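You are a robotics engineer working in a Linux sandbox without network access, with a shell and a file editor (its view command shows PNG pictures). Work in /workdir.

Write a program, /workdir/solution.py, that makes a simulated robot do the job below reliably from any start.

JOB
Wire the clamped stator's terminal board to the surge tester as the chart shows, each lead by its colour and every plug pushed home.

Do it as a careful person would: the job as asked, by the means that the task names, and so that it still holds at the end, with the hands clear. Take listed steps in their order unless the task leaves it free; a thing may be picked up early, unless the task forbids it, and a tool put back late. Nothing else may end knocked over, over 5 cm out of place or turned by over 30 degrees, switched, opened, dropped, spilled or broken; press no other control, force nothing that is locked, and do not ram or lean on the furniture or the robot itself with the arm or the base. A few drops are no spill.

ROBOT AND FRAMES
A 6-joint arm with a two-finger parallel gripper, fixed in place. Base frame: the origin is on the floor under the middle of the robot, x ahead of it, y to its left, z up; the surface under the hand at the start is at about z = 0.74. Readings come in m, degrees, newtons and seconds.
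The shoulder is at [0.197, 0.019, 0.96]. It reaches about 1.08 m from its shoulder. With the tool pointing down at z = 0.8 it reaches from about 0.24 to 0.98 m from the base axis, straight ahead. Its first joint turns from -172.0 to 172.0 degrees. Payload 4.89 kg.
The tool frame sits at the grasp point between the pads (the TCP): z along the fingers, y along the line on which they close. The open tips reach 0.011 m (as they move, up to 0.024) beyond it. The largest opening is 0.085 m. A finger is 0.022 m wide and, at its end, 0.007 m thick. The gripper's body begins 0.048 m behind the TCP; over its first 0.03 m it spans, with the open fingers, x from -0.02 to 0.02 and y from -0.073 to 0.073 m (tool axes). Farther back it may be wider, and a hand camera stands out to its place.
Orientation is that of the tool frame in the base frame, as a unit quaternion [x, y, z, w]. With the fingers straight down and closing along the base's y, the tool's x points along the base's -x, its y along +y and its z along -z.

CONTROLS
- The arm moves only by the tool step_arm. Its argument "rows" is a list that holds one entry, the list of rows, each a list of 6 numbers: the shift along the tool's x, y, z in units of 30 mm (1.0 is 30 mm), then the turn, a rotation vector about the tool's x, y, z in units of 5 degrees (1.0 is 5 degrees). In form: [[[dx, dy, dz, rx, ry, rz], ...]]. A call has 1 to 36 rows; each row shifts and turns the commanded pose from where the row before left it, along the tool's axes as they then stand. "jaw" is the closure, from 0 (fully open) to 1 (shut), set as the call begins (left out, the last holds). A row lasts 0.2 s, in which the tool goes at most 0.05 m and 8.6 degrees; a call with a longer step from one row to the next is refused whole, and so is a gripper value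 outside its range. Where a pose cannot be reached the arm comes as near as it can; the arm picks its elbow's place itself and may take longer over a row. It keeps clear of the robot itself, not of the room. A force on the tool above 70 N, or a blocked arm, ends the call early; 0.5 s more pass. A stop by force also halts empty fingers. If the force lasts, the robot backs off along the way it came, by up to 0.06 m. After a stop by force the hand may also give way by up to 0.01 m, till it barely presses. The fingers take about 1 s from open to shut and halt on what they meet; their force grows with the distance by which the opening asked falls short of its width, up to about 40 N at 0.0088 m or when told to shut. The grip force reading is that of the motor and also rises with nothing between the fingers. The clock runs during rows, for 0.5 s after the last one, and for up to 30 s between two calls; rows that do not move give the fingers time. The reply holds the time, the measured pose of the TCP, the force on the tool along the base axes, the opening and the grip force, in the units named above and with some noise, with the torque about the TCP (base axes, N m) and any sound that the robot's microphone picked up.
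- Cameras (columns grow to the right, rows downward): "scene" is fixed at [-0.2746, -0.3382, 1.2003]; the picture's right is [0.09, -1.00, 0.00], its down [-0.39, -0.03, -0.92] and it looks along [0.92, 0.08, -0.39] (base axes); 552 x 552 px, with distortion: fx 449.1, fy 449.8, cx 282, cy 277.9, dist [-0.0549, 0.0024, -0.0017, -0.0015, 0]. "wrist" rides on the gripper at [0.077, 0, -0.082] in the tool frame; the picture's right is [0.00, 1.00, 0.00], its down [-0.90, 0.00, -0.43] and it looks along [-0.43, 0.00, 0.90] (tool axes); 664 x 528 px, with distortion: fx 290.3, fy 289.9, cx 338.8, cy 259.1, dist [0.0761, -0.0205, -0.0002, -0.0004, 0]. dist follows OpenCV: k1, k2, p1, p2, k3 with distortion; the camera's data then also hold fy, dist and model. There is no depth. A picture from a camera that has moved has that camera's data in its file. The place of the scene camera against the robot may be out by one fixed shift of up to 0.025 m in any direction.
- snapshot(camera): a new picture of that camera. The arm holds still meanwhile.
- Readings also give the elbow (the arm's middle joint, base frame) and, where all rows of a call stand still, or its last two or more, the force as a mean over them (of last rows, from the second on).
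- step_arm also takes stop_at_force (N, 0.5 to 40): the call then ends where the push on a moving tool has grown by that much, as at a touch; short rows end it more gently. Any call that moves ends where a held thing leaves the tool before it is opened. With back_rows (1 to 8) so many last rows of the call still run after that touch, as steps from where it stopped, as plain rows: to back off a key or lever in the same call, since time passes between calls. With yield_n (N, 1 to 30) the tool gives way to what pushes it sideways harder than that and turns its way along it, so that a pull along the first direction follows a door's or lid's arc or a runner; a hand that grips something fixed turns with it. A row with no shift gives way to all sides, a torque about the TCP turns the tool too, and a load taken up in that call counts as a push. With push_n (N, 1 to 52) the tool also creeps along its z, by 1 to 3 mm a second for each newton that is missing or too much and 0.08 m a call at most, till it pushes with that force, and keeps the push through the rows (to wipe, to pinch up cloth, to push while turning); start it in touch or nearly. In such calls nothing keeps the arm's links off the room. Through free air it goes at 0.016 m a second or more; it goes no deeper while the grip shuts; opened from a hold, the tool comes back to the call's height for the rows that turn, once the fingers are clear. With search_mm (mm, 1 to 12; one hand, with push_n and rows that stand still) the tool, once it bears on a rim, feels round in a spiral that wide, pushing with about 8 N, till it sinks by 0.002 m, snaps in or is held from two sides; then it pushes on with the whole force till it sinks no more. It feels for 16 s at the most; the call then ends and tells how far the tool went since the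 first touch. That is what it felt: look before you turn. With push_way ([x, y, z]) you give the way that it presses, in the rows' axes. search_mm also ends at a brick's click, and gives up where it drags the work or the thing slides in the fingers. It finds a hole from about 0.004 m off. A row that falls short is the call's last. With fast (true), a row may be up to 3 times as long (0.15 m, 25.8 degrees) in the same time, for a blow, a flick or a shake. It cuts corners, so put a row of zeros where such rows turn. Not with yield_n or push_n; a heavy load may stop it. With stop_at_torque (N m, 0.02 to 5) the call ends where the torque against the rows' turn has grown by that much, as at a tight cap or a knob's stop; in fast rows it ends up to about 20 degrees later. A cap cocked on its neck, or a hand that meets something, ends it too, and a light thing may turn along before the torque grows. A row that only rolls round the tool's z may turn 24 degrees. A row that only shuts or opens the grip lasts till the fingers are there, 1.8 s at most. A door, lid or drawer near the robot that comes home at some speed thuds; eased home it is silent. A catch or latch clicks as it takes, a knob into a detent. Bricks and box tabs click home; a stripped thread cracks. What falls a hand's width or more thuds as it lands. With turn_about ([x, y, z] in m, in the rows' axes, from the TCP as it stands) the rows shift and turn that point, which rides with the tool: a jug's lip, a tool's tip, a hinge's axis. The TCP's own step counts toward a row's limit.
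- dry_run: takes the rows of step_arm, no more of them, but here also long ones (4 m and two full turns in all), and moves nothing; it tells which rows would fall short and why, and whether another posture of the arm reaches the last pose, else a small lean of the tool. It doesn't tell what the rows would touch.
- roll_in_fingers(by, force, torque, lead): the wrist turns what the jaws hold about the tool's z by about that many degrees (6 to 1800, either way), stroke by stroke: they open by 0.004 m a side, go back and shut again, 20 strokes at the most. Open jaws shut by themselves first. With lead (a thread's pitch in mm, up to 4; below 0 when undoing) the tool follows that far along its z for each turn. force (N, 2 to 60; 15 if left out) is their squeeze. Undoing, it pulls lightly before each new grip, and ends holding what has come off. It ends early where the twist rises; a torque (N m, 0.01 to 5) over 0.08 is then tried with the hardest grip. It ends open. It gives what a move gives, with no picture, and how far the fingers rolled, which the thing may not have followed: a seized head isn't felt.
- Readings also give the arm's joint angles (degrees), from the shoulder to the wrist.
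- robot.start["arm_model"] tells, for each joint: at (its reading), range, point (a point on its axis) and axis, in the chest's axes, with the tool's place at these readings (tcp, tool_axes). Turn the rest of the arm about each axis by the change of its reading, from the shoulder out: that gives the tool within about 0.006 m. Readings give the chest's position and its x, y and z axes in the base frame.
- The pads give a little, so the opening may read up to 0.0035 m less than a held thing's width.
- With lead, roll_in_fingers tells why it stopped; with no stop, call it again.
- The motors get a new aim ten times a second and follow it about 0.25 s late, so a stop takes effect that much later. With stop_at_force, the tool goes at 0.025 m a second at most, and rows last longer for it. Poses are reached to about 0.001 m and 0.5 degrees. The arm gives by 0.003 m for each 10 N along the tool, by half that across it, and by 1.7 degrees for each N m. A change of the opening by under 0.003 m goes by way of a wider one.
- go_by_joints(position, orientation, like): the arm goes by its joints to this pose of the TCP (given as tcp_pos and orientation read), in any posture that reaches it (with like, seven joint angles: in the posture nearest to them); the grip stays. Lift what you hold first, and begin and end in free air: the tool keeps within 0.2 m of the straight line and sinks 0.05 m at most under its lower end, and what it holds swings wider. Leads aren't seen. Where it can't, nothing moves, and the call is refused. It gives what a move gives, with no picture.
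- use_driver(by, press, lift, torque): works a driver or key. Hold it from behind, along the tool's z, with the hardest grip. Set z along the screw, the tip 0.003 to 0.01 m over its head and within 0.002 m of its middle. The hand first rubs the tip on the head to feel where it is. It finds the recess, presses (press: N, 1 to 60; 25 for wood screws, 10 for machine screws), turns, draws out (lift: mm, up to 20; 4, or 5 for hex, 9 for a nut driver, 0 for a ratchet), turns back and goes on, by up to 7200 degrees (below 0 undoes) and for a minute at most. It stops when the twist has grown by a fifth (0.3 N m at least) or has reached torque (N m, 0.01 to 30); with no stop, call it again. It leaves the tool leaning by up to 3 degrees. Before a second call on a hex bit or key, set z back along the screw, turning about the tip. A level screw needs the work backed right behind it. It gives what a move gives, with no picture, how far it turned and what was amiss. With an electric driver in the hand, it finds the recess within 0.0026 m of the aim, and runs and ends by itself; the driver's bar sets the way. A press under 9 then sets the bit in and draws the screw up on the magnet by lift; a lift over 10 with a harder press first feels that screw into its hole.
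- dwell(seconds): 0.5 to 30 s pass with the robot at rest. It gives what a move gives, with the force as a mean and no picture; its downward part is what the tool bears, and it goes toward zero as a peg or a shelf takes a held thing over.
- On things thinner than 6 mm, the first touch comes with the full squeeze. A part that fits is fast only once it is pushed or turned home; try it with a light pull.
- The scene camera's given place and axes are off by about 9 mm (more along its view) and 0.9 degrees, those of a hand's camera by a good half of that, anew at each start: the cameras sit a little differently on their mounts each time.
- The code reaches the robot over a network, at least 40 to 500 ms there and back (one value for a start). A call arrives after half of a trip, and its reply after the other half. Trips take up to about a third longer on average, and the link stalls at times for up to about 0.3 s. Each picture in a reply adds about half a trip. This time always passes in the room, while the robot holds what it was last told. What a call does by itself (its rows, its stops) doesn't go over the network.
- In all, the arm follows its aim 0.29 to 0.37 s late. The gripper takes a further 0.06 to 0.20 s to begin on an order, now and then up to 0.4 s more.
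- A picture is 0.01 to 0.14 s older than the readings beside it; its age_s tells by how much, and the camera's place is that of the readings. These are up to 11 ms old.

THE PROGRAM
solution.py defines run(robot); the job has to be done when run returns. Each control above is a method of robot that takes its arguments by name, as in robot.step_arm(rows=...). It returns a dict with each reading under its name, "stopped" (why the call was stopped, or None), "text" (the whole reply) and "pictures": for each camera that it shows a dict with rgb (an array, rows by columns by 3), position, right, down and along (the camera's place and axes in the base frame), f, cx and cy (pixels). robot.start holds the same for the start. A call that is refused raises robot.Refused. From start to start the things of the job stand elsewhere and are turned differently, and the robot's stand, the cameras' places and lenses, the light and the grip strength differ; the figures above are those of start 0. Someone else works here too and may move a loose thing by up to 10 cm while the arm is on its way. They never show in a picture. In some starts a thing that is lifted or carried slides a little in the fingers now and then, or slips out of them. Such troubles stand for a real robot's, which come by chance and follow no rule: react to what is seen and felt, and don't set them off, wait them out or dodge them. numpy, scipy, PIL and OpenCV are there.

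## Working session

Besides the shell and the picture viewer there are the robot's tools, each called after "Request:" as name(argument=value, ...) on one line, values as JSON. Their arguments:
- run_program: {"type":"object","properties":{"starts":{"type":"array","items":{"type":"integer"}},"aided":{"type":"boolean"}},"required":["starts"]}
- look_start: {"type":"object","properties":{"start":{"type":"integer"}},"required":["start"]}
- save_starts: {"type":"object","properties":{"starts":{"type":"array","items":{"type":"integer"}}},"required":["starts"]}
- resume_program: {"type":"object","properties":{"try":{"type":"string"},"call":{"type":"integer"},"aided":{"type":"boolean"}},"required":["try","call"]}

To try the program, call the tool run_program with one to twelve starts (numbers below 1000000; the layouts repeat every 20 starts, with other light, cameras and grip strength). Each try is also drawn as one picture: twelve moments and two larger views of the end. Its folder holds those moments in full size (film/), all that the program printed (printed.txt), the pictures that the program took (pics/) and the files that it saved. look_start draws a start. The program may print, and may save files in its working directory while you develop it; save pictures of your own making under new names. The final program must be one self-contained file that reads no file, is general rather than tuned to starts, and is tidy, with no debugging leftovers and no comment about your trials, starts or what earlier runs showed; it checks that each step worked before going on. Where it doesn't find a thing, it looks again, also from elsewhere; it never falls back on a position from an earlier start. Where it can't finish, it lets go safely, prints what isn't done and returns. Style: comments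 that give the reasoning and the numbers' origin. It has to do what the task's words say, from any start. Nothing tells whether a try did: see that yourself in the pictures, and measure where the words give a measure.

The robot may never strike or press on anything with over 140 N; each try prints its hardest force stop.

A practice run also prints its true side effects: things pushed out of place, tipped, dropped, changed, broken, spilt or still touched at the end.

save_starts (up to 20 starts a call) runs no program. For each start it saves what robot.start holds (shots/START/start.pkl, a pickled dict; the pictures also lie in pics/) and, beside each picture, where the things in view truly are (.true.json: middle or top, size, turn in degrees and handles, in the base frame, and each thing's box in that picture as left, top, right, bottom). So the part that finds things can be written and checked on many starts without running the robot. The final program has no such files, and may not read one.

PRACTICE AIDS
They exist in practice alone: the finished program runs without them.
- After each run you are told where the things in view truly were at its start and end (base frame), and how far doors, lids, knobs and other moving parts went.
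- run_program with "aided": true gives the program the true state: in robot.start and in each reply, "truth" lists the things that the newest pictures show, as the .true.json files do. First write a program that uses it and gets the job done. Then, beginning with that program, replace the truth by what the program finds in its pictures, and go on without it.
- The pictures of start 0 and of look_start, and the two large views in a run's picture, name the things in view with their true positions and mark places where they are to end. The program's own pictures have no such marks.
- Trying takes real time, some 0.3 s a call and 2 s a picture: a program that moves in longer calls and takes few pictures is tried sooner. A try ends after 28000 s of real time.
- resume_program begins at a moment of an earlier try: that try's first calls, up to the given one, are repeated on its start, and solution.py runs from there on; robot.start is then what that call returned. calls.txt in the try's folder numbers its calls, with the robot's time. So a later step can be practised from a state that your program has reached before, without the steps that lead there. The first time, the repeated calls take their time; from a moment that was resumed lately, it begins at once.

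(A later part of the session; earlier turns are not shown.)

```bash
cd /workdir && cat src/y_shift.py src/z_run.py
```

```text
# ---------------------------------------------------------------- moving a plug that lies awkwardly

ROUND_CABLE = 0.016   # opening that clears a cable by 6 mm a side
ROUND_PIN = 0.009     # opening with which a finger fits between the pins of two plugs that touch
SHALLOW = 0.004       # finger tips this far below a plug's axis pass over a cable that lies beside it
CAGE = 0.018          # opening in which a lying plug is loose but cannot swing away


def steep_pose(point, yaw, tilt, depth, bank=0.0):
    """Fingers astride something that runs through `point` along `yaw`, their lowest corner `depth` below it.

    The hand leans along it by `tilt` and across it by `bank`."""
    lowest = PAD_CORNER[2] * np.cos(tilt) - PAD_CORNER[0] * abs(np.sin(tilt))
    turn = Rot.from_rotvec(heading(yaw) * bank).as_matrix()
    return point + turn @ (UP * (lowest - depth) - heading(yaw) * 0.02 * np.sin(tilt)), turn @ tool_axes(yaw, tilt, np.pi)


def turned(pose, about, angle, shift):
    """The pose turned about the upright through a point, then shifted."""
    turn = Rot.from_rotvec(UP * angle).as_matrix()
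    return about + turn @ (pose[0] - about) + shift, turn @ pose[1]


class Shifter(Hands):
    """Brings a plug that the leaning hand cannot take to where it can."""

    def steep_grips(self, point, way, depth, opening, others, tilts, swivels=(0,), bank=0.0, least=0.002):
        """Ways to stand the fingers astride a plug or a cable, as (cost, posture, turn from `way`, tilt)."""
        grips = []
        for kin in self.arm.postures:
            tries = [(back + swivel, tilt) for back in (0, np.pi) for swivel in swivels for tilt in np.radians(tilts)]
            poses = [steep_pose(point, bearing(way) + turn, tilt, depth, bank) for turn, tilt in tries]
            gaps = np.min([self.clearance([moved(pose, UP * up) for pose in poses], opening, kin) for up in (0.003, 0.025, LOOK_UP)], 0)
            change = 0.4 * (kin is not self.arm.kin)
            grips += [(abs(tilt - 0.2) + 2 * abs(np.sin(turn)) + change + 100 * max(0.008 - gap, 0), kin, turn, tilt)
                      for (turn, tilt), pose, gap in zip(tries, poses, gaps) if gap > least and fingers_fit(pose, opening, others)]
        return sorted(grips, key=lambda grip: grip[0])

    def slack(self, colour, points, spent=0.0):
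        """How much cable is left over between points and the lead's standing plug, from which 0.1 m goes to come down."""
        mates = self.sockets_with(colour)
        if not mates:
            return np.ones(np.shape(points)[:-1])
        return LEAD - spent - 0.10 - np.linalg.norm((points - self.bench.sockets[mates[0]])[..., :2], axis=-1)

    def handy_places(self, plug, sight, socket, postures):
        """Ways in which this plug could lie instead and be taken to its socket, the least trouble first."""
        bench, others = self.bench, sight.others(plug)
        grid = np.meshgrid(np.arange(-0.12, 0.15, 0.03), np.arange(-0.48, 0.49, 0.03), np.arange(-1.2, 1.21, 0.3))
        u, v, turn = (m.ravel() for m in grid)
        places, yaws = bench.origin + np.c_[u, v, 0 * u + RADIUS] @ bench.frame, bench.yaw + turn
        ways = np.c_[np.cos(yaws), np.sin(yaws), 0 * yaws]
        far = np.linalg.norm(places - plug.middle, axis=1)
        clutter = sight.cables.clutter(places + ways * np.array([-0.015, 0.005])[:, None, None], 0.018, plug.colour).max(0)
        # Wired leads hang in front of the panels, and a lead that is loose at both ends could slide over the table's edge.
        cost = (5 * far + 0.7 * np.abs(wrap(yaws - bearing(plug.way))) + 1.5 * clutter + 0.3 * np.abs(turn) + 0.5 * self.worn(places, 0.04)
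                + 0.5 * (np.abs(v) < 0.2) * bool(self.standing) + 8 * np.maximum(-u, 0) * (not self.sockets_with(plug.colour)))
        for twin in sight.twins(plug):
            # The stiff cable takes a loose twin along, as far as the move runs the way that this points.
            taken = twin.middle + twin.way * ((places - plug.middle) @ twin.way)[:, None]
            cost += 2 * (np.linalg.norm(taken - places, axis=1) < 0.04)
        order = np.flatnonzero((far > 0.025) & (far < 0.45) & (self.slack(plug.colour, places) > 0))
        order = order[np.argsort(cost[order])][:1200]
        handy = self.handiness(places[order], yaws[order], others, postures)
        tried = []
        for k in order[np.argsort(cost[order] + 3 * (1 - handy) + 99 * (handy < 0.5))][:np.sum(handy >= 0.5)]:
            if len(tried) < 25 and not any(np.linalg.norm(places[k] - places[t]) < 0.035 and abs(turn[k] - turn[t]) < 0.35 for t in tried):
                tried.append(k)
                laid = Plug(plug.colour, places[k] + ways[k] * BODY / 2, ways[k])
                if self.plan(laid, others, socket, postures):
                    yield laid

    def hop(self, start, end, kin):
        """Poses that lift a held plug as little as will do and lower it to just above another place, or None."""
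        for height in (0.03, 0.08, 0.14, 0.18):
            a, b = (at_height(pose, max(pose[0][2] + 0.015, end[0][2] + height)) for pose in (start, end))
            path = through(moved(start, UP * 0.004), a, b, moved(end, UP * 0.01))
            if self.passable(path, 0.03, 0.002, kin) and (
                    height == 0.18 or self.clearance(between(a, b), 0.03, kin, self.with_arches()).min() > -0.05):
                return path
        return None

    def move_plug(self, plug, sight, socket):
        """Take a plug from above, by its body or else by its pin, and lay it in a handy place.  Returns whether there was a way to."""
        others = sight.others(plug)
        # Close to a unit the hand may bank away from it, at the price of a shallower grip.
        grips = [(cost + extra + 0.8 * bool(turn) + 0.8 * bool(bank) + self.worn(plug.at(along), 0.01),
                  along, opening, kin, turn, tilt, depth, bank)
                 for extra, along, opening, tilts in ((0, -BODY / 2, ROUND_PLUG, (-15, 0, 15, 30, 45)), (1.2, PIN, ROUND_PIN, (-15, 0, 15)))
                 for depth, bank in ((SHALLOW, 0), (0.0025, 0.26), (0.0025, -0.26))
                 for cost, kin, turn, tilt in self.steep_grips(plug.at(along), plug.way, depth, opening, others, tilts, bank=bank)]
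        grips = sorted(grips, key=lambda grip: grip[0])[:16]
        # A plug that is let go turns back by half; so first come the grips from which the hand can lean over without that.
        groups = [([kin], [g for g in grips if g[1] < 0 and g[3] is kin and not g[4] and g[0] < grips[0][0] + 1])
                  for kin in self.arm.postures]
        for postures, group in sorted((g for g in groups if g[1]), key=lambda g: g[1][0][0]) + [(None, grips)]:
            for laid in self.handy_places(plug, sight, socket, postures) if group else ():
                for _, along, opening, kin, turn, tilt, depth, bank in group:
                    def pose_for(p):
                        return steep_pose(p.at(along), bearing(p.way) + turn, tilt, depth, bank * (p is not laid))

                    path = self.hop(pose_for(plug), pose_for(laid), kin)
                    if path:
                        note("move", self.bench.local(plug.middle), self.bench.local(laid.middle), np.degrees(wrap(bearing(laid.way) - bearing(plug.way))), along, kin.sense, turn, tilt, bank, bool(postures))
                        self.spots += [plug.at(along), laid.middle]
                        self.grip_plug(plug, kin, pose_for, opening)
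                        self.carry(path, step=0.02, settle=1, wary=True)
                        self.arm.go(*pose_for(laid), step=0.004, stop_at_force=3)
                        self.last_seen[plug.colour] = laid.middle
                        if not postures or not self.lean_over(laid, others, socket, self.landing(plug, sight)):
                            self.let_go()
                        return True
        return False

    def lean_over(self, plug, others, socket, landing):
        """Change to the leaning grasp without letting the plug free, since its cable would spring back; then put it in."""
        arm = self.arm
        plan = self.plan(plug, others, socket, [arm.kin])
        if not plan:
            return False
        _, slant, yaw = plan
        grasp, held = grasp_pose(plug, slant), plug_in_hand(slant)
        # The pads' corner sags by 2 mm as the hand leans over.
        path = through(arm.aim, moved(arm.aim, UP * 0.003), moved(grasp, UP * 0.003), grasp)
        if not self.passable(path, CAGE, 0):
            return False
        face = plug.face
        for _ in range(2):
            self.gripped = None
            arm.grip(CAGE)
            if not arm.follow(path, settle=2, stop_at_force=7) and arm.pose[0][2] > grasp[0][2] + 0.004:
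                return False
            note("lean", np.degrees(slant), np.degrees(yaw - self.bench.yaw), (arm.pose[0] - grasp[0]) * 1000)
            self.close(THICK)
            # While it was loose, its cable may have drawn the plug along the fingers; then they take hold anew.
            slide = slip(held, plug_between_fingers([(arm.look(), arm.pose)], held, 0.1))[1]
            note("caged", slide * 1000)
            grasp = moved(grasp, plug.way * slide)
            if abs(slide) < 0.003 or not self.passable([grasp], CAGE, 0):
                break
            face, path = face + plug.way * slide, [grasp]
        self.deliver(Plug(plug.colour, face, heading(bearing(arm.pose[1][:, 2]))), socket, yaw, landing)
        return True

    def draw_cable(self, plug, sight, _socket):
        """Take a plug's cable and draw the plug along the table.  Returns whether there was a way to.

        The cable is stiff: over up to 0.1 m the plug follows as if on a rod and keeps two thirds of a turn.  From
        farther off it can only be pulled."""
        bench, line, others = self.bench, sight.cables.trace(plug), sight.others(plug)
        moves = np.array(list(product(np.arange(-1.75, 1.76, 0.35), (0.05, 0.08, 0.12, 0.16, 0.21), (-1, -0.5, 0, 0.5, 1))))
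        options, last = [], -9
        for i in range(4, min(len(line) - 2, 40)):
            point, way = line[i], unit(line[i - 2] - line[i + 2])
            beside = np.array([point + way * a + np.cross(UP, way) * b for a in (-0.01, 0, 0.01) for b in (-0.0105, 0.0105)])
            if i < last + 4 or bench.local(point)[0] < -0.2 or sight.cables.clutter(beside, 0.0035).max() > 0.5:
                continue
            grips = self.steep_grips(point, way, 0.001, ROUND_CABLE, others + [plug], (-15, 0, 15, 30, 45, 60), (0, -0.4, 0.4), least=0.004)
            if not grips:
                continue
            last = i
            angles, lengths, twists = moves[(i < 17) | (np.abs(moves[:, 0]) < 0.8) & (np.abs(moves[:, 0] - moves[:, 2]) < 0.4)].T
            ends = point + np.array([heading(bearing(-way) + a) * d for a, d in zip(angles, lengths)])
            middles = ends + Rot.from_rotvec(np.outer(0.67 * twists, UP)).apply(plug.middle - point)
            handy = self.handiness(middles, bearing(plug.way) + 0.67 * twists, others)
            good = (bench.local(ends)[:, 0] > -0.19) & (np.abs(bench.local(ends)[:, 1]) < 0.5) & (handy > 0.25)
            good &= self.slack(plug.colour, ends, 0.006 * i) > min(0, self.slack(plug.colour, point, 0.006 * i))
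            good &= np.linalg.norm(middles - plug.middle, axis=1) > 0.025
            cost = (grips[0][0] + 0.02 * i + self.worn(point, 0.015)
                    + 3 * lengths + 0.3 * np.abs(angles) + 0.5 * np.abs(twists) + 3 * (1 - handy))
            options += [(cost[k], point, way, grips, ends[k] - point, twists[k], middles[k]) for k in np.flatnonzero(good)]
        for _, point, way, grips, shift, twist, middle in sorted(options, key=lambda o: o[0])[:150]:
            for _, kin, turn, tilt in grips[:4]:
                pose = steep_pose(point, bearing(way) + turn, tilt, 0.001)
                end = turned(pose, point, twist, shift + UP * 0.008)
                if self.passable(between(moved(pose, UP * 0.008), end), ROUND_CABLE, 0.003, kin):
                    note("draw", len(line), bench.local(point), shift @ bench.frame.T, bench.local(middle), kin.sense, turn, tilt, twist)
                    self.spots.append(point)
                    self.grip_cable(plug.colour, point, way, kin, pose)
                    self.arm.go(*moved(self.arm.aim, UP * 0.008), settle=0)
                    self.arm.go(*end, step=0.02, stop_at_force=5)
                    self.let_go()
                    self.last_seen[plug.colour] = middle
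                    return True
        return False

    def grip_cable(self, colour, point, way, kin, pose):
        """Look at a cable once more from just above, set the fingers down astride it and close them."""
        arm = self.arm
        self.travel(moved(pose, UP * LOOK_UP), kin, opening=ROUND_PLUG)
        top = TopView(arm.look(), self.bench, 0.002, point, 0.06)
        offsets, side = np.arange(-0.012, 0.0121, 0.001), np.cross(UP, way)
        strips = point + offsets[:, None, None] * side + np.linspace(-0.008, 0.008, 9)[:, None] * way
        like = top.read(top.like[..., COLOURS.index(colour)], strips)
        like = np.convolve(like.mean(1), np.ones(3) / 3, "same") - 10 * np.abs(offsets)
        note("cable", like.max(), offsets[like.argmax()])
        if like.max() < 0.2:
            raise Trouble("the cable is not where it was seen")
        pose = moved(pose, side * offsets[like.argmax()])
        arm.go(*moved(pose, UP * 0.012), step=0.02, opening=ROUND_CABLE, stop_at_force=6)
        arm.go(*moved(pose, -UP * 0.003), step=0.003, stop_at_force=3)
        arm.go(*moved(arm.pose, UP * 0.001), settle=0)
        self.close(THIN)

    def haul_paths(self, socket):
        """How to lay out anew the lead that stands in a socket: (posture, pose at the socket, high path, low path), or None.

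        Both paths run from the table to the socket.  Taken backward, the high one lifts the whole lead, lets its
        far plug touch down beside the panels and draws it toward the robot, so that its pin ends up pointing away."""
        bench, point = self.bench, self.bench.sockets[socket]
        loose = [bench.local(self.last_seen[c])[1] for c in self.open_colours() if c in self.last_seen and c != self.standing[socket]]
        sides = sorted((1, -1), key=lambda side: sum(v * side > 0 for v in loose) + np.linalg.norm(bench.at(0, 0.3 * side) - self.base))
        for side, top, kin, slant, back in product(sides, (0.68, 0.55), self.arm.postures, np.radians([30, 45]), (0.12, 0.04)):
            held = plug_in_hand(slant)
            lay = grasp_pose(Plug("", bench.at(back - 0.08, 0.27 * side, RADIUS), heading(bench.yaw)), slant)
            corners = [(back - 0.08, 0.27 * side, 0.05), (back - 0.23, 0.31 * side, 0.25), (back, 0.35 * side, 0.42),
                       (back, 0.35 * side, top), (-0.03, bench.local(point)[1], top)]
            for yaw, _ in sorted(zip(*self.insertion_yaws(held, socket, kin)), key=lambda y: abs(y[0] - bench.yaw) - 50 * y[1])[:3]:
                low = self.carry_path(lay, held, socket, yaw, kin, 0.002)
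                high = low and self.turning_path(lay, upright_pose(point + UP * 0.09, held, yaw), held[0], corners, kin, 0.002)
                if high:
                    return kin, upright_pose(point, held, yaw), high, low
        return None

    def haul(self, colour):
        """Pull out a lead's standing plug and lay the lead out anew.  Returns whether there was a way to."""
        mates = self.sockets_with(colour)
        paths = mates and self.haul_paths(mates[0])
        if not paths:
            return False
        kin, home, high, low = paths
        note("haul", colour, kin.sense, self.bench.local(high[0][0]), np.degrees(bearing(home[1][:, 2]) - self.bench.yaw))
        self.reach_standing(home, kin)
        self.close(THICK)
        if not self.draw_out(0.03):
            self.withdraw()
            raise Trouble("the standing plug did not come out")
        del self.standing[mates[0]]
        self.last_seen[colour] = high[0][0]
        # If the far end is caught, the lead is not drawn taut a second time.
        if not self.go_back(high):
            self.go_back(low, pull=4)
        self.set_down()
        self.let_go()
        return True

# ---------------------------------------------------------------- the job

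class Job(Shifter):
    """Decides afresh after every step, from what stands in the sockets and what is seen on the table."""

    PATIENCE, STEPS = 16, 100   # tries for one plug, and for all

    def __init__(self, robot):
        super().__init__(robot)
        self.wanted = []                                  # the chart's colour for each socket
        self.tried = {colour: [] for colour in COLOURS}   # what has been tried since a plug of this colour last went home
        self.presses = [0] * 12                           # how often the hand has gone to press each socket's plug in again
        self.felt = set()                                 # the sockets at which it got there since it last took a lead
        self.doubted = []                                 # the sockets whose plugs did not look home at the last check
        self.pops, self.checked = 0, False                # pops heard until then, and whether nothing was touched since

    def burden(self, plug, sight):
        """How much it speaks against taking this plug next.

        A cable drags along what lies on it, and an outer plug's cable sweeps its twin against the units.  A lead
        that has been begun is finished before more cables come to lie on it."""
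        covers = 6 * np.sqrt(sight.covers(plug)) + 3 * np.sqrt(sum(map(sight.covers, sight.twins(plug))))
        return (covers + 0.8 * sight.sweeps(plug) + 10 * abs(self.bench.local(plug.middle)[1]) + 5 * (1 - plug.quality)
                + 0.5 * self.worn(plug.middle, 0.01) - 2.5 * len(self.sockets_with(plug.colour)) + 0.4 * len(self.tried[plug.colour]))

    def socket_for(self, plug):
        """The nearer socket comes first, so that the twin is dragged least."""
        empty = [socket for socket in range(12) if self.wanted[socket] == plug.colour and socket not in self.standing]
        return min(empty, key=lambda socket: np.linalg.norm(self.bench.sockets[socket] - plug.face))

    def choose(self, colours):
        """The colour to work on next, and a sight that shows a loose plug of it, if one was found."""
        begun = [colour for colour in colours if self.sockets_with(colour)]
        sight = self.find(begun or colours)
        if not sight:
            self.phantoms = []
            return min(begun or colours, key=lambda colour: len(self.tried[colour])), None
        plug = min((p for p in sight.plugs if p.colour in colours), key=lambda p: self.burden(p, sight))
        note("seen", *["%s %.2f %.1f," % (p.colour[:3], p.quality, self.burden(p, sight)) for p in sight.plugs], [p.colour[:3] for p in sight.doubtful])
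        self.side = np.sign(self.bench.local(plug.face)[1])
        self.threaded = any(map(sight.covers, [plug] + sight.twins(plug)))
        if (self.tried[plug.colour] or plug.quality < 0.9 or unit(sight.eye - plug.face)[2] < 0.8
                or not self.plan(plug, sight.others(plug), self.socket_for(plug))):
            # While nothing can be done, the look moves along the cable, of which the fingers hide much.
            back = 0.06 * (self.tried[plug.colour].count(None) % 3)
            closer = self.overview(plug.middle - plug.way * back, 0.25 + back / 2)
            own = [p for p in closer.plugs if p.colour == plug.colour]
            if all(p.gap(plug.middle) > 0.01 for p in own):
                self.phantoms.append(plug.middle)
            if own or plug.quality < 0.9:
                sight = closer
        return plug.colour, sight

    def work_on(self, colour, sight):
        """Do the simplest thing for this lead that is possible and has not failed too often."""
        tried = self.tried[colour]
        self.wary = bool(tried)
        plugs = [p for p in sight.plugs if p.colour == colour] if sight else []
        burdens = [self.burden(p, sight) for p in plugs]
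        # Each failure of a way adds 1 to its rank.  A plug with a cable close along it is better moved first.
        options = [(rank + burden - min(burdens), way, (plug, sight, self.socket_for(plug))) for plug, burden in zip(plugs, burdens)
                   for way, rank in ((self.connect, 3.6 * (sight.cables.flanks(plug) > 0.5)),
                                     (self.move_plug, 1.5), (self.draw_cable, 2.6))]
        if plugs or not sight or len(tried) > 2:
            options.append((5.2 - 0.25 * len(tried), self.haul, (colour,)))
        # After the plug has been shifted, taking it as it lies deserves a fresh try.
        counts = tried if not tried or tried[-1] == self.connect else [way for way in tried if way != self.connect]
        for _, way, arguments in sorted(options, key=lambda option: option[0] + counts.count(option[1])):
            note("==", colour, arguments[-1], way.__name__, len(plugs), len(tried))
            tried.append(way)
            if way(*arguments):
                return
            tried.pop()
        tried += [None] * (1 if sight else 4)
        raise Trouble(f"the {colour} plug lies where the hand cannot get at it" if plugs else f"no loose {colour} plug was seen")

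    def check_sockets(self):
        """Look at the sockets from six sides, and feel for every plug that is not as it should be.

        A slow pull on a cable can draw a plug without a sound, so this is done at the end as well as after a pop."""
        bench, unsure = self.bench, self.unsure
        self.pops, self.unsure = self.arm.heard("pop"), None
        views = [self.look_at(panel.mean(0) + 0.02 * UP, 0.27, yaw=bench.yaw + turn, lean=0.8)
                 for panel in np.split(bench.sockets, 2) for turn in (0.6, 0, -0.6)]
        self.doubted = []
        for socket, colour in enumerate(self.wanted):
            # A plug shows by 0.14 or more, an empty socket mostly by less than 0.11.  One that is home fits flush by -0.02
            # or more, one that rests unlatched mostly by less than -0.1.  Cables can spoil both, so touch counts for more.
            shows, flush = standing_plug(views, bench.sockets[socket], colour)
            note("home?", socket, shows, flush)
            looks_home = min(shows - 0.13, flush + 0.04) > -0.06 * (socket in self.felt)
            if socket in self.standing and not looks_home or socket == unsure and shows > 0.13:
                self.doubted.append(socket)
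        again = [socket for socket in self.doubted if self.presses[socket] < 3]
        note("doubted", self.doubted, again)
        self.checked = not again
        for socket in again:
            while self.presses[socket] < 3:
                self.presses[socket] += 1
                if self.press_in(socket, self.wanted[socket]):
                    self.felt.add(socket)
                    self.tried[self.wanted[socket]] = []
                    break

    def recover(self):
        """After trouble: put down what the hand holds and take the hand away."""
        try:
            if self.holding():
                self.set_down()
            self.let_go()
            self.rise()
        except Trouble as trouble:
            print(trouble)

    def wire(self):
        """Take step after step until every plug stands and has been checked, or nothing is left to try."""
        for _ in range(self.STEPS):
            colours, before = [c for c in self.open_colours() if len(self.tried[c]) < self.PATIENCE], set(self.standing)
            try:
                if self.pops < self.arm.heard("pop") or self.unsure is not None or not (colours or self.checked):
                    self.check_sockets()
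                elif colours:
                    self.checked, self.felt = False, set()
                    self.work_on(*self.choose(colours))
                else:
                    break
            except SETBACKS as trouble:
                print(f"Trying again: {trouble}")
                note("trouble", trouble)
                self.recover()
            for socket in set(self.standing) - before:
                self.tried[self.wanted[socket]], self.spots, self.presses[socket] = [], [], 0

    def do(self):
        self.wanted = self.study()
        # The side far from the shoulder is cleared first, since a lead from the cramped side may have to be laid out there.
        self.side = np.sign(self.bench.local(self.base)[1]) * -1
        for side in (-self.side, self.side):
            with suppress(*SETBACKS):
                self.overview(self.bench.at(0.05, 0.33 * side))
        self.wire()
        # The hand ends open and well above the leads.
        self.travel(self.viewpoint(self.bench.at(-0.04, 0, PANEL_HEIGHT), 0.35, self.bench.yaw), opening=WIDE)


def run(robot):
    job = Job(robot)
    try:
        job.do()
    except Trouble as trouble:
        print(trouble)
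    if not job.wanted:
        print("Not done: no lead is wired")
    for socket, colour in enumerate(job.wanted):
        place = f"socket {socket % 6 + 1} of the {'tester' if socket >= 6 else 'terminal board'}"
        if socket not in job.standing:
            print(f"Not done: {place} lacks its {colour} plug")
        elif socket in job.doubted:
            print(f"Not done: the {colour} plug in {place} does not look home")
```

```bash
cd /workdir && cat src/w_job.py; cat build.sh final.sh nt.sh devwrap.py
```

```text
# ---------------------------------------------------------------- getting about and looking

CAMERA = np.array([0.077, 0.0, -0.082])   # the hand camera's given place in the tool frame
SIGHT = unit([-0.24, 0.0, 0.97])   # in tool axes: the middle of that part of the picture which the fingers leave free
LOOPS = np.array([(-0.22, 0.10, -0.18, 0.18, 0.15)])   # the box round the panels in which wired leads hang


class Sight:
    """What one look down at the table shows: plugs, things that may be plugs, and the cables."""

    def __init__(self, view, bench, middle, loose):
        """`loose` tells how many plugs of each colour there are to find."""
        top = TopView(view, bench, RADIUS, middle, 0.33)
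        self.plugs, self.doubtful = [], []
        for colour, count in loose.items():
            sure, doubtful = top.plugs(colour)
            self.plugs += sure[:count]
            self.doubtful += doubtful if len(sure) < count else []
        self.bench, self.loose, self.eye, self.cables = bench, loose, view.pos, TopView(view, bench, 0.002, middle, 0.33)

    def others(self, plug):
        return [p for p in self.plugs + self.doubtful if p is not plug]

    def twins(self, plug):
        return [p for p in self.plugs if p.colour == plug.colour and p is not plug]

    def covers(self, plug):
        """How often other loose leads pass over this plug's share of its cable: its half, or all that is not in the air."""
        share = 0.52 if self.loose[plug.colour] == 2 else 0.7
        return self.cables.covers(plug, [colour for colour in self.loose if colour != plug.colour], share * LEAD)

    def sweeps(self, plug):
        """Whether this plug's twin lies between it and a unit, against which its cable would sweep the twin."""
        return any(self.bench.room(twin.middle) < min(0.09, self.bench.room(plug.middle)) for twin in self.twins(plug))


class Scout:
    """Moves the empty hand round the bench and looks."""

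    def __init__(self, robot):
        self.robot, self.arm = robot, Arm(robot)
        self.base = self.arm.kin.base
        self.bench = None
        self.standing = {}    # socket: colour of the plug that is home in it
        self.last_seen = {}   # colour: where a loose plug of it was seen last
        self.side = 1         # of the panels, left or right, on which the hand worked last
        self.phantoms = []    # places at which a closer look showed no plug

    def sockets_with(self, colour):
        return [socket for socket, c in self.standing.items() if c == colour]

    def open_colours(self):
        return [colour for colour in COLOURS if len(self.sockets_with(colour)) < 2]

    def obstacles(self, half=0.008, top=BODY + BOOT + 0.003, but=None):
        """The fixed things and a box round every standing plug."""
        feet = self.bench.local(self.bench.sockets[[socket for socket in self.standing if socket != but]])
        return np.vstack([self.bench.boxes] + [(u - half, u + half, v - half, v + half, h + top) for u, v, h in feet])

    def with_arches(self):
        """The fixed things and the space in which the springy cables of standing plugs arch, up to 0.16 m high."""
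        if not self.bench:
            return None
        v = self.bench.local(self.bench.sockets[list(self.standing)])[:, 1]
        return np.vstack([self.bench.boxes] + [(-0.12, 0.06, x - 0.06, x + 0.06, 0.16) for x in v])

    def clearance(self, path, opening, kin=None, boxes=None):
        """For each pose the gap between hand or arm and the things on the bench.

        Near a joint's limit a degree counts as a millimetre, so that one margin serves for both."""
        kin = kin or self.arm.kin
        places, axes = np.array([p for p, _ in path]), np.array([R for _, R in path])
        q = kin.joints(places, axes)
        margin = np.degrees(kin.margin(q)) / 1000
        gaps = np.where(margin > 0.004, 1.0, np.where(margin > 0, margin, -1.0))
        good = gaps > -1
        if self.bench is not None and good.any():
            balls = hand_balls(opening)
            points = np.concatenate([places[good, None] + np.einsum("nij,kj->nki", axes[good], balls[:, :3]), kin.forward(q[good])[2]], 1)
            radii = np.r_[balls[:, 3], 0.065, 0.08, 0.075, 0.065]   # the hand, then the forearm and the wrist's housings
            # The finger tips may come right down to the table, so they are not held against it.
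            over_table = points[..., 2] - self.bench.table + np.where(radii < 0.005, 0.03, 0)
            room = np.minimum(self.bench.room(points, self.obstacles() if boxes is None else boxes), over_table)
            gaps[good] = np.minimum(gaps[good], (room - radii).min(1))
        return gaps

    def passable(self, path, opening, gap, kin=None):
        """Whether the arm can run through all the poses, keeping this gap and with no joint passing its end stop."""
        q = (kin or self.arm.kin).joints(np.array([p for p, _ in path]), np.array([R for _, R in path]))
        return np.abs(np.diff(q, axis=0)).max(initial=0) < 0.5 and self.clearance(path, opening, kin).min() > gap

    def among_loops(self, path):
        return (self.clearance(path, 0.06, boxes=LOOPS) < 0) & bool(self.standing)

    def move(self, path, wary=False, settle=1, **options):
        """Follow a path.  Among the wired leads, stop at a pull of 5 N, since 9 N on a cable would draw its plug."""
        inside = np.flatnonzero(self.among_loops(path) | wary)
        first, last = (inside[0], inside[-1] + 1) if len(inside) else (0, 0)
        parts = [(part, guard) for part, guard in ((path[:first], {}), (path[first:last], {"stop_at_force": 5}), (path[last:], {})) if part]
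        return all(self.arm.follow(part, settle=settle * (part is parts[-1][0]), **options, **guard) for part, guard in parts)

    def swing(self, a, b):
        """Poses from a to b with every joint turning evenly, which keeps them all within their ranges."""
        kin = self.arm.kin
        qa, qb = kin.joints(*a)[0], kin.joints(*b)[0]
        if np.isnan(qa + qb).any():
            return between(a, b)
        q = np.linspace(qa, qb, int(np.abs(qb - qa).max() / np.radians(2)) + 3)[1:-1]
        q[:, :2] = np.maximum(q[:, :2], kin.mast(q) + 0.075)
        return list(zip(*kin.forward(q)[:2])) + [b]

    def raised(self, pose, z):
        """The pose lifted towards height z, drawn in or out from the shoulder as far as the arm's reach asks."""
        inward = heading(bearing(self.base - pose[0]))
        for share in (1, 0.7, 0.4):
            for back in sorted(np.arange(-0.1, 0.2, 0.01), key=abs):
                lifted = (pose[0] + UP * share * max(z - pose[0][2], 0) + inward * back, pose[1])
                if self.clearance([lifted], 0.03)[0] > 0.004 and self.passable(between(pose, lifted), 0.03, -0.01):
                    return lifted
        return pose

    def rise(self):
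        """Lift the hand out from among the wired leads; only when all gentle ways have failed does it pull harder."""
        arm = self.arm
        for pull, turn in ((4, 180), (4, 90), (4, -90), (5, 0), (6, 180), (8, 90), (12, -90), (20, 0)):
            if (not self.among_loops([arm.aim])[0]
                    or arm.follow(between(arm.aim, self.raised(arm.aim, self.bench.table + 0.22)), stop_at_force=pull)):
                return
            note("hooked", arm.force, self.bench.local(arm.pose[0]))
            # Give the cable slack and step out from under it, first away from the side on which the camera stands out.
            low = moved(arm.aim, -0.025 * UP)
            path = through(arm.aim, low, moved(low, 0.07 * heading(bearing(arm.aim[1][:, 0]) + np.radians(turn))))
            free = np.argmax(np.r_[self.clearance(path, arm.width) < 0.002, True])
            if free:
                arm.follow(path[:free], stop_at_force=3)
        raise Trouble("the hand is caught in a cable")

    def travel(self, goal, kin=None, opening=None, settle=2):
        """Take the empty hand to a pose, over the top of the leads that stand in the sockets."""
        arm = self.arm
        self.rise()
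        if kin not in (None, arm.kin):
            self.change_posture(kin, bearing(goal[0] - self.base))
        table = self.bench.table if self.bench else TABLE
        ways = []
        for height in (0.17, 0.23, 0.30, 0.37):
            a, b = self.raised(arm.aim, table + height), self.raised(goal, table + height)
            over = self.swing(a, b)
            gap = min(min(p[2] for p, _ in over) - table - 0.12, self.clearance(over, WIDE, boxes=self.with_arches()).min())
            ways.append((min(gap, 0.02) if self.among_loops(over).any() else gap, between(arm.aim, a) + over + between(b, goal)))
            if ways[-1][0] > 0.02:
                break
        arrived = self.move(max(ways, key=lambda way: way[0])[1], opening=opening, settle=settle)
        if not arrived and not arm.reading["stopped"]:
            # The arm would not take some pose on that way; high over the bench it can find a way of its own.
            arm.go(*self.raised(arm.aim, table + 0.4))
            arm.go_by_joints(*self.raised(goal, table + 0.4), arm.kin)
            arrived = self.move(between(arm.aim, goal), opening=opening, settle=settle)
        if not arrived:
            raise Trouble(f"the arm was stopped on its way: {arm.reading['stopped'] or 'out of reach'}")
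        arm.trim()

    def change_posture(self, kin, towards):
        """The wrist is turned over high above the table and near the base, where nothing stands."""
        arm = self.arm
        # Farther left than 0.7 the elbow would meet the mast.  Where the arm finds no way, another place is tried.
        for yaw in (np.clip(towards, -1.2, 0.7), -0.5, 0.0, -0.9, 0.4):
            place = np.r_[self.base[:2], 1.13] + 0.45 * heading(yaw)
            self.travel((place, tool_axes(yaw, 0.5, np.pi - arm.kin.sense * 0.9)), settle=0)
            with suppress(Trouble):
                arm.go_by_joints(place, tool_axes(yaw, 0.5, np.pi - 0.9 * (kin.sense > 0)), kin)
            if arm.kin is kin:
                return
            note("no turn", yaw)
        raise Trouble("the wrist did not turn over")

    def viewpoint(self, target, distance, yaw=None, lean=0.25, roll=0.0):
        """The free pose nearest to one that looks at the target along `yaw`, `lean` from straight down."""
        yaw = bearing(target - self.base) if yaw is None else yaw
        poses, costs = [], []
        for farther in (0, 0.06, 0.12):
            for turn in np.radians([0, -15, 15, -30, 30, -50, 50, -75, 75, -110, 110]):
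                for more in np.radians(np.arange(-24, 50, 6)):
                    sight = heading(yaw + turn) * np.sin(lean + more) - UP * np.cos(lean + more)
                    axes = Rot.from_rotvec(sight * roll).as_matrix() @ tool_axes(yaw + turn, lean + more + np.arcsin(-SIGHT[0]), np.pi)
                    poses.append((target - sight * (distance + farther) - axes @ CAMERA, axes))
                    costs.append(abs(more) + 0.4 * abs(turn) + 6 * farther)
        costs = np.where((self.clearance(poses, WIDE) > 0.03) & ~self.among_loops(poses), costs, np.inf)
        if np.isinf(costs.min()):
            raise Trouble("no pose to look from")
        return poses[costs.argmin()]

    def look_at(self, target, distance, **how):
        self.travel(self.viewpoint(target, distance, **how), opening=WIDE)
        return self.arm.look()

    def find_units(self, aside):
        """Rough places of the board and the tester, and a view of them.  Glare may hide either, so the looks are pooled."""
        arm, base, z = self.arm, self.base, TABLE + PANEL_HEIGHT
        hints = [found[0][:3] for picture in self.robot.start["pictures"].values()
                 for found in find_panels(View(picture), z, base) if found]
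        own = bearing(np.array(self.robot.start["tcp_pos"]) - base)
        # If the first pictures mislead or show nothing, the hand sweeps round the middle of the arm's reach.
        sweep = [np.r_[base[:2], z] + 0.55 * heading(np.clip(own + a, -1.5, 1.5)) for a in (0, -0.6, 0.6, -1.2, 1.2, -1.8, 1.8)]
        targets = ([np.median(hints, axis=0)] if hints else []) + sweep
        if arm.kin is not arm.postures[0]:
            self.change_posture(arm.postures[0], bearing(targets[0] - base))
        boards, testers = [], []
        for target in targets:
            # Where one unit shows, the hand looks at it from other sides.
            for turn, lean in ((0, 0.25), (0.5, 0.5), (-0.5, 0.5), (0, 0.65)):
                view = self.look_at(target, 0.40, yaw=bearing(target - base) + aside + turn, lean=lean)
                new = find_panels(view, z, base)
                boards, testers = new[0] + boards, new[1] + testers
                note("units", len(new[0]), len(new[1]), len(hints))
                if side_by_side(boards, testers):
                    return side_by_side(boards, testers), view
                if any(new):
                    target = (new[0] + new[1])[0][:3]
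                elif lean == 0.25 and not (hints and target is targets[0]):
                    break
        raise Trouble("the terminal board and the tester were not found")

    def survey(self, aside):
        """Fit both panels and the hand camera's mount to views from several sides, all turned by `aside`."""
        self.bench, self.arm.mount = None, np.zeros(6)
        panels, *views = self.find_units(aside)
        self.bench = bench = Bench(panels)
        for v, distance, turn, lean, roll in ((0.03, 0.24, -0.5, 0.3, -0.9), (-0.03, 0.24, 0.5, 0.3, 0.9), (0, 0.22, 0, 0.75, 0)):
            views.append(self.look_at(bench.at(0, v, PANEL_HEIGHT), distance, yaw=bench.yaw + aside + turn, lean=lean, roll=roll))
        # Glare can hide a ring and the white one may not show at all; five of a panel's six pin its grid down.
        for distance, turn, lean in ((0.28, 0, 0.1), (0.26, -0.3, 0.6), (0.26, 0.3, 0.6), (0.2, 0, 0.4)):
            panels = [best_window(views, panel) for panel in panels]
            for reach in (0.006, 0.003, 0.002):
                sightings = [(view, p, i, ring_centre(view, point, reach))
                             for view in views for p in (0, 1) for i, point in enumerate(grid_points(panels[p]))]
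                sightings = [s for s in sightings if s[3] is not None]
                self.arm.mount, panels, miss = calibrate(sightings, panels)
            self.bench = bench = Bench(panels)
            twice = np.bincount([6 * s[1] + s[2] for s in sightings], minlength=12) >= 2
            if min(twice[:6].sum(), twice[6:].sum()) >= 5 and miss < 0.5:
                note("survey", len(sightings), miss, self.arm.mount, panels)
                return views
            note("more", len(sightings), miss)
            views.append(self.look_at(bench.at(0, 0, PANEL_HEIGHT), distance, yaw=bench.yaw + aside + turn, lean=lean))
        raise Trouble("the sockets could not be made out")

    def colours_of_sockets(self, views, aside):
        """The lead's colour for each of the twelve sockets, from the chart.  The tester's own rings tell which group is its."""
        bench = self.bench
        circle = 0.008 * np.array([heading(a) for a in np.linspace(0, 2 * np.pi, 24)])
        rings = np.array([np.median(sample(view.rgb, view.project(bench.sockets[6:, None] + circle)), axis=1) for view in views])
        # Glare only adds light, so each ring is taken from the view in which it is darkest but one.
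        rings = name_colours(rings[np.argsort(rings.sum(2), axis=0)[1], np.arange(6)])[0]
        for distance, turn, lean in ((0.38, 0, 0.9), (0.33, 0.3, 1.0), (0.43, -0.3, 0.8), (0.30, 0, 0.8)):
            groups = read_chart(self.look_at(bench.at(0.28, 0, 0.12), distance, yaw=bench.yaw + aside + turn, lean=lean), bench)
            note("chart", groups, rings)
            if groups:
                return groups[1] + groups[0] if groups[0] == rings != groups[1] else groups[0] + groups[1]
        raise Trouble("the chart could not be read")

    def study(self):
        """Find the sockets and return their colours; if that fails, begin anew with other viewpoints."""
        for aside in (0, 0.25, -0.25):
            try:
                return self.colours_of_sockets(self.survey(aside), aside)
            except SETBACKS as trouble:
                print(f"Looking again: {trouble}")
        raise Trouble("the wiring was not begun")

    def overview(self, target, distance=0.37, turn=0.0):
        """Look down at the table.  From 0.37 m a plug is still 12 pixels wide, and a picture takes in one side of the bench."""
        loose = {colour: 2 - len(self.sockets_with(colour)) for colour in self.open_colours()}
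        sight = Sight(self.look_at(target, distance, yaw=self.bench.yaw + turn), self.bench, target, loose)
        sight.plugs = [p for p in sight.plugs if p.quality > 0.9 or all(p.gap(place) > 0.01 for place in self.phantoms)]
        self.last_seen.update({plug.colour: plug.face for plug in sorted(sight.plugs, key=lambda p: p.quality)})
        return sight

    def find(self, colours):
        """A sight that shows a loose plug of one of these colours, or None."""
        bench = self.bench
        hints = bench.local([self.last_seen.get(colour, bench.origin) for colour in colours])[:, :2]
        # The leads lie beside the panels, but may have been drawn to the front.  One side is finished before the other.
        places = [(u, v * side) for u, v in ((0.05, 0.33), (-0.1, 0.15), (-0.1, 0.45)) for side in (1, -1)]
        places.sort(key=lambda p: np.linalg.norm(hints - p, axis=1).min() + 0.1 * (p[0] < 0) + 0.15 * (p[1] * self.side < 0))
        looks = [(bench.at(*p), 0.37, 0.0) for p in places] + [(bench.at(*p), 0.3, -0.6 * np.sign(p[1])) for p in places[:3]]
        closer = 3
        while looks:
            try:
                sight = self.overview(*looks.pop(0))
            except Trouble as trouble:
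                print(f"Looking from elsewhere: {trouble}")
                continue
            if any(p.colour in colours for p in sight.plugs):
                return sight
            for rough in [p for p in sight.doubtful if p.colour in colours][:min(closer, 1)]:
                closer -= 1
                looks.insert(0, (rough.middle, 0.25, 0.0))
        return None
#!/bin/bash
# build.sh [experiment]: development build of solution.py
cd /workdir
if [ -n "$1" ]; then cat src/[a-y]_*.py $1 devwrap.py > solution.py; else cat src/[a-z]_*.py devwrap.py > solution.py; fi
python3 -m py_compile solution.py
#!/bin/bash
# final.sh: the program as handed in
cd /workdir
cat src/[a-z]_*.py | grep -v -E '^\s*note\(' > solution.py
python3 - <<'PY'
import re
t=open('solution.py').read()
t=re.sub(r'([^\n])\n\n(# -----)',r'\1\n\n\n\2',t)
t=re.sub(r'(# -----[^\n]*\n)\n+(class |def )',r'\1\n\2',t)
open('solution.py','w').write(t)
PY
python3 -m py_compile solution.py && grep -c "note(" solution.py; wc solution.py
#!/bin/bash
# nt.sh RUN [from to]: notes without noise
grep -v -E "~  \['stops so far[^']*'\]$|~  \['heard: snap'\]" runs/$1/notes.txt | sed -E "s/'stops so far[^']*'//; s/stopped in row ([0-9]+): the force on the tool changed by as much a/force row \1/; s/  +/ /g; s/([0-9]\.[0-9]{3})[0-9]/\1/g" | awk -v a=${2:-0} -v b=${3:-99999} '{n=substr($1,2)+0; if(n>=a&&n<=b)print}' | cut -c1-170

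# ---- development wrapper
import json as _json, pickle as _pickle
np.set_printoptions(precision=4, suppress=True, linewidth=220)
_SKIP=('time_s','tcp_pos','orientation','wrist_force','wrist_torque','width','gripper_force','joint angles','elbow','chest position','chest axes',"joints allow a turn about the tool's z of",'truth','mean force')
_LIMIT=4200
class _Late(BaseException): pass
class _Spy:
    def __init__(s,robot):
        s._r=robot; s.start=robot.start; s.Refused=robot.Refused; s.n=0; s.pics=0; s.last=robot.start; s.truth=robot.start.get('truth')
        s.f=open('log.jsonl','w'); s.notes=open('notes.txt','w'); s.told=[]
    def __getattr__(s,name):
        fn=getattr(s._r,name)
        def call(**kw):
            if s.last['time_s']-s.start['time_s']>_LIMIT: raise _Late()
            r=fn(**kw); s.n+=1
            rec={k:v for k,v in r.items() if k not in('pictures','text')}
            rec['call']=s.n; rec['name']=name; rec['kw']={k:v for k,v in kw.items() if k!='rows'}
            if 'rows' in kw: rec['nrows']=len(kw['rows'][0])
            if r.get('truth') is not None: s.truth=r['truth']
            if name=='snapshot':
                s.pics+=1; rec['pic']=s.pics; rec['position']=list(r['pictures'][kw['camera']]['position'])
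            elif 'tcp_pos' in r:
                s.last=r
                extra=[l for l in r['text'].split('\n') if l.split(':')[0] not in _SKIP]
                rec['extra']=extra
                extra=[e[:70] for e in extra if not e.startswith('stop') and e not in s.told]
                s.told+=[e for e in extra if e.startswith('hardest')]
                if extra or r['stopped']: note('  ~',(r['stopped'] or '')[:60],extra)
            s.f.write(_json.dumps(rec,default=lambda o:np.asarray(o).tolist())+'\n'); s.f.flush()
            return r
        return call
_SPY=None
def note(*a):
    print(f'[{_SPY.n} p{_SPY.pics} t{_SPY.last["time_s"]}]',*[round(float(x),4) if isinstance(x,(float,np.floating)) else x for x in a],file=_SPY.notes,flush=True)
_run=run
def run(robot):
    global _SPY
    _SPY=_Spy(robot)
    try: _run(_SPY)
    except _Late: print('DEV TIME LIMIT')
    note('end')
```

```bash
cd /workdir && cat lg.py t56.py bare.py; ./nt.sh 023_start110 20 70; ls runs/023_start110 runs/023_start110/* | head -40
```

```text
from dev import *
run,a,b_=sys.argv[1],int(sys.argv[2]),int(sys.argv[3])
M,b=runsurvey('runs/'+run)
for l in open('runs/'+run+'/log.jsonl'):
    r=json.loads(l)
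    if a<=r['call']<=b_:
        if r['name']=='snapshot': print(r['call'],'pic',r['pic']); continue
        R=Rot.from_quat(r['orientation']).as_matrix()
        print(r['call'],r['time_s'],r.get('nrows'),np.round(b.local(r['tcp_pos']),3),'z',np.round(b.frame@R[:,2],2),'F',np.round(b.frame@r['wrist_force'],1),'w',r['width'],{k:round(v,2) if isinstance(v,float) else v for k,v in r['kw'].items()},(r['stopped'] or '')[:40],r.get('heard',''))
from dev import *
rows=[]
for run in sorted(glob.glob('runs/01[6-9]_start*')+glob.glob('runs/02[0-3]_start*')):
    if not os.path.exists(run+'/notes.txt'): continue
    N=notes(run).split('\n')
    if not any(' plan ' in l or ' lean ' in l for l in N): continue
    try: M,b=runsurvey(run)
    except Exception: continue
    L=[json.loads(l) for l in open(run+'/log.jsonl')]
    def plugs(col,lo,hi,rev):
        idx=range(hi,lo,-1) if rev else range(lo,min(hi,len(L)))
        for i in idx:
            T=[t for t in (L[i].get('truth') or []) if t['name']==col+' plug']
            if len(T)==2: return [(b.local(t['centre']),t['yaw']) for t in T]
    homed={}; cur=None
    for n,l in enumerate(N):
        m=re.match(r'\[(\d+) p(\d+) t[\d.]+\] (.*)',l)
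        if not m: continue
        call,t=int(m.group(1)),m.group(3).split()
        if t[0]=='INJECT': break
        if t[0]=='==': cur=dict(col=t[1],sock=t[2],way=t[3],n=int(t[4]),tried=int(t[5]),call=call,lift=False)
        if cur is None: continue
        if t[0]=='lift' and t[-1]=='True': cur['lift']=True
        if t[0]=='grip': cur['grip']=call
        if t[0]=='flat' and float(t[1])<0.35 and cur['col']!='green' and cur['n']==2 and 'grip' in cur:
            before=plugs(cur['col'],cur['call']-8,cur['grip']-1,True); after=plugs(cur['col'],call-1,call+40,False)
            nxt=[x for x in N[n:] if '] == ' in x][:1]
            if before:
                tcp=b.local(L[cur['grip']-1]['tcp_pos']); before.sort(key=lambda p:np.linalg.norm(p[0]-tcp))
                aft=None if not after else max(after,key=lambda p:np.linalg.norm(p[0][:2]-b.local(b.sockets[int(cur['sock'])])[:2]))[0]
                rows.append((run[5:8]+':'+run.split('start')[1],cur['col'],cur['sock'],cur['way'],cur['tried'],cur['lift'],before[0][0],before[1][0],aft,nxt[0].split('== ')[1] if nxt else ''))
rows.sort(key=lambda r:r[7][0])
for r in rows:
    if r[7][0]<0.05 or r[8] is None or r[8][0]<-0.12: print(r[0],r[1],r[2],r[3],r[4],'LIFT' if r[5] else '',r[6][:2].round(2),'twin',r[7][:2].round(2),'->',None if r[8] is None else r[8].round(2),'|',r[9])
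print(len(rows),sum(r[5] for r in rows))
import pickle; pickle.dump(rows,open('twins.pkl','wb'))
# tools for runs of the stripped program (no log)
from dev import *
import pickle
def stems(run): return [f[:-4] for f in sorted(glob.glob(run+'/pics/*_wrist.png')) if '/000_' not in f]
def toolpose(v):
    cam=np.array([[0,1,0],[-0.9,0,-0.43],[-0.43,0,0.9]],float).T; cam=Rot.from_matrix(cam).as_matrix()
    R=v.given_axes@cam.T
    return v.given_pos-R@CAMERA,R
def bview(stem,M=np.zeros(6),w=0.085):
    v=View(loadpic(stem),M); v.tool=toolpose(v); v.hand=hand_in_picture(v,v.tool,w); return v
def bsurvey(run):
    c=run+'/survey.pkl'
    if os.path.exists(c): M,p=pickle.load(open(c,'rb')); return M,Bench(p)
    S=stems(run); base=np.array([0.197,0.019,0.96])
    for i,s in enumerate(S[:8]):
        v=bview(s); p=side_by_side(*find_panels(v,TABLE+PANEL_HEIGHT,base))
        if p: break
    views=[bview(s) for s in S[i:i+4]]
    panels=[best_window(views,x) for x in p]
    for reach in (0.006,0.003,0.002):
        sg=[(view,p,i,ring_centre(view,pt,reach)) for view in views for p in (0,1) for i,pt in enumerate(grid_points(panels[p]))]
        sg=[s for s in sg if s[3] is not None]; M,panels,miss=calibrate(sg,panels)
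    pickle.dump((M,panels),open(c,'wb')); return M,Bench(panels)
def crop(v,pt,k=2.5,r=36,draw=True):
    c=np.clip(v.project(pt+0.02*UP).astype(int),0,[663,527])
    im=cv2.resize(cv2.copyMakeBorder(v.rgb,r,r,r,r,0)[c[1]:c[1]+2*r,c[0]:c[0]+2*r],None,fx=k,fy=k,interpolation=cv2.INTER_CUBIC).copy()
    if draw:
        for q in v.project(outline(pt,-UP,v.pos,STANDING)[0]): cv2.circle(im,tuple(((q-c+r+0.5)*k-0.5).round().astype(int)),1,(255,0,255),-1)
    return im[:,:,::-1].copy()
WANT=['green','black','white','red','yellow','blue','red','yellow','blue','black','white','green']
if __name__=='__main__':
    ims=[]
    for run in sorted(glob.glob(f'runs/{sys.argv[1]}_start*')):
        M,b=bsurvey(run); V=[bview(s,M) for s in stems(run)[-6:]]
        R=np.array([standing_plug(V,b.sockets[k],WANT[k]) for k in range(12)])
        print(run[-3:],'shows',R[:,0].round(2),'\n    flush',R[:,1].round(2))
        for k,vs in ((0,V[:3]),(11,V[3:])):
            sc=[standing_plug([v],b.sockets[k],'green')[0] for v in vs]
            for j in np.argsort(sc)[::-1][:2]:
                im=crop(vs[j],b.sockets[k],2.2,34); cv2.putText(im,f'{run[-3:]}:{k}',(2,12),0,0.45,(255,0,255),1); ims.append(im)
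    mont(ims,'v/a.png',8,1)
[20 p9 t56.8] == blue 5 connect 2 0
[20 p9 t56.8] == blue 5 connect 2 0
[20 p9 t56.8] plan -1 30.0 50.0 [0.011 0.255 0.007]
[22 p10 t64.6] near 1.0 [-0.468 -0.084 0.176] 0.002
[25 p10 t70.9] grip 0.014 [ 0.03 0.08 -0.14]
[25 p10 t70.9] lift [0.06 0.36 0.007] True
[30 p12 t141.2] held [0.004 0. 0.038] [0.504 0. 0.863] -1.145 -0.3 -0.3
[33 p12 t148.6] in [0. 0. 0.] [-0.298 -0.645 6.182] [0.28 2.51 2.62]
[34 p12 t151.3] home [-0.1 0.3 -1.317] [ 0.46 0.5 16.26] 1
[36 p12 t153.9] flat 0.0 [ 0.1 -0.25 0.14]
[58 p21 t240.1] == blue blue haul 0 0
[58 p21 t240.1] haul blue -1 [0.005 0.27 0.022] -0.0
[63 p21 t260.8] grip 0.014 [-0.84 0.54 2.72]
[64 p21 t263.7] ~ ['heard: pop']
[67 p21 t335.2] ~ force row 9 []
runs/023_start110/calls.txt
runs/023_start110/film.png
runs/023_start110/log.jsonl
runs/023_start110/notes.txt
runs/023_start110/printed.txt
runs/023_start110/solution.py

runs/023_start110:
calls.txt
film.png
log.jsonl
notes.txt
printed.txt
solution.py
```

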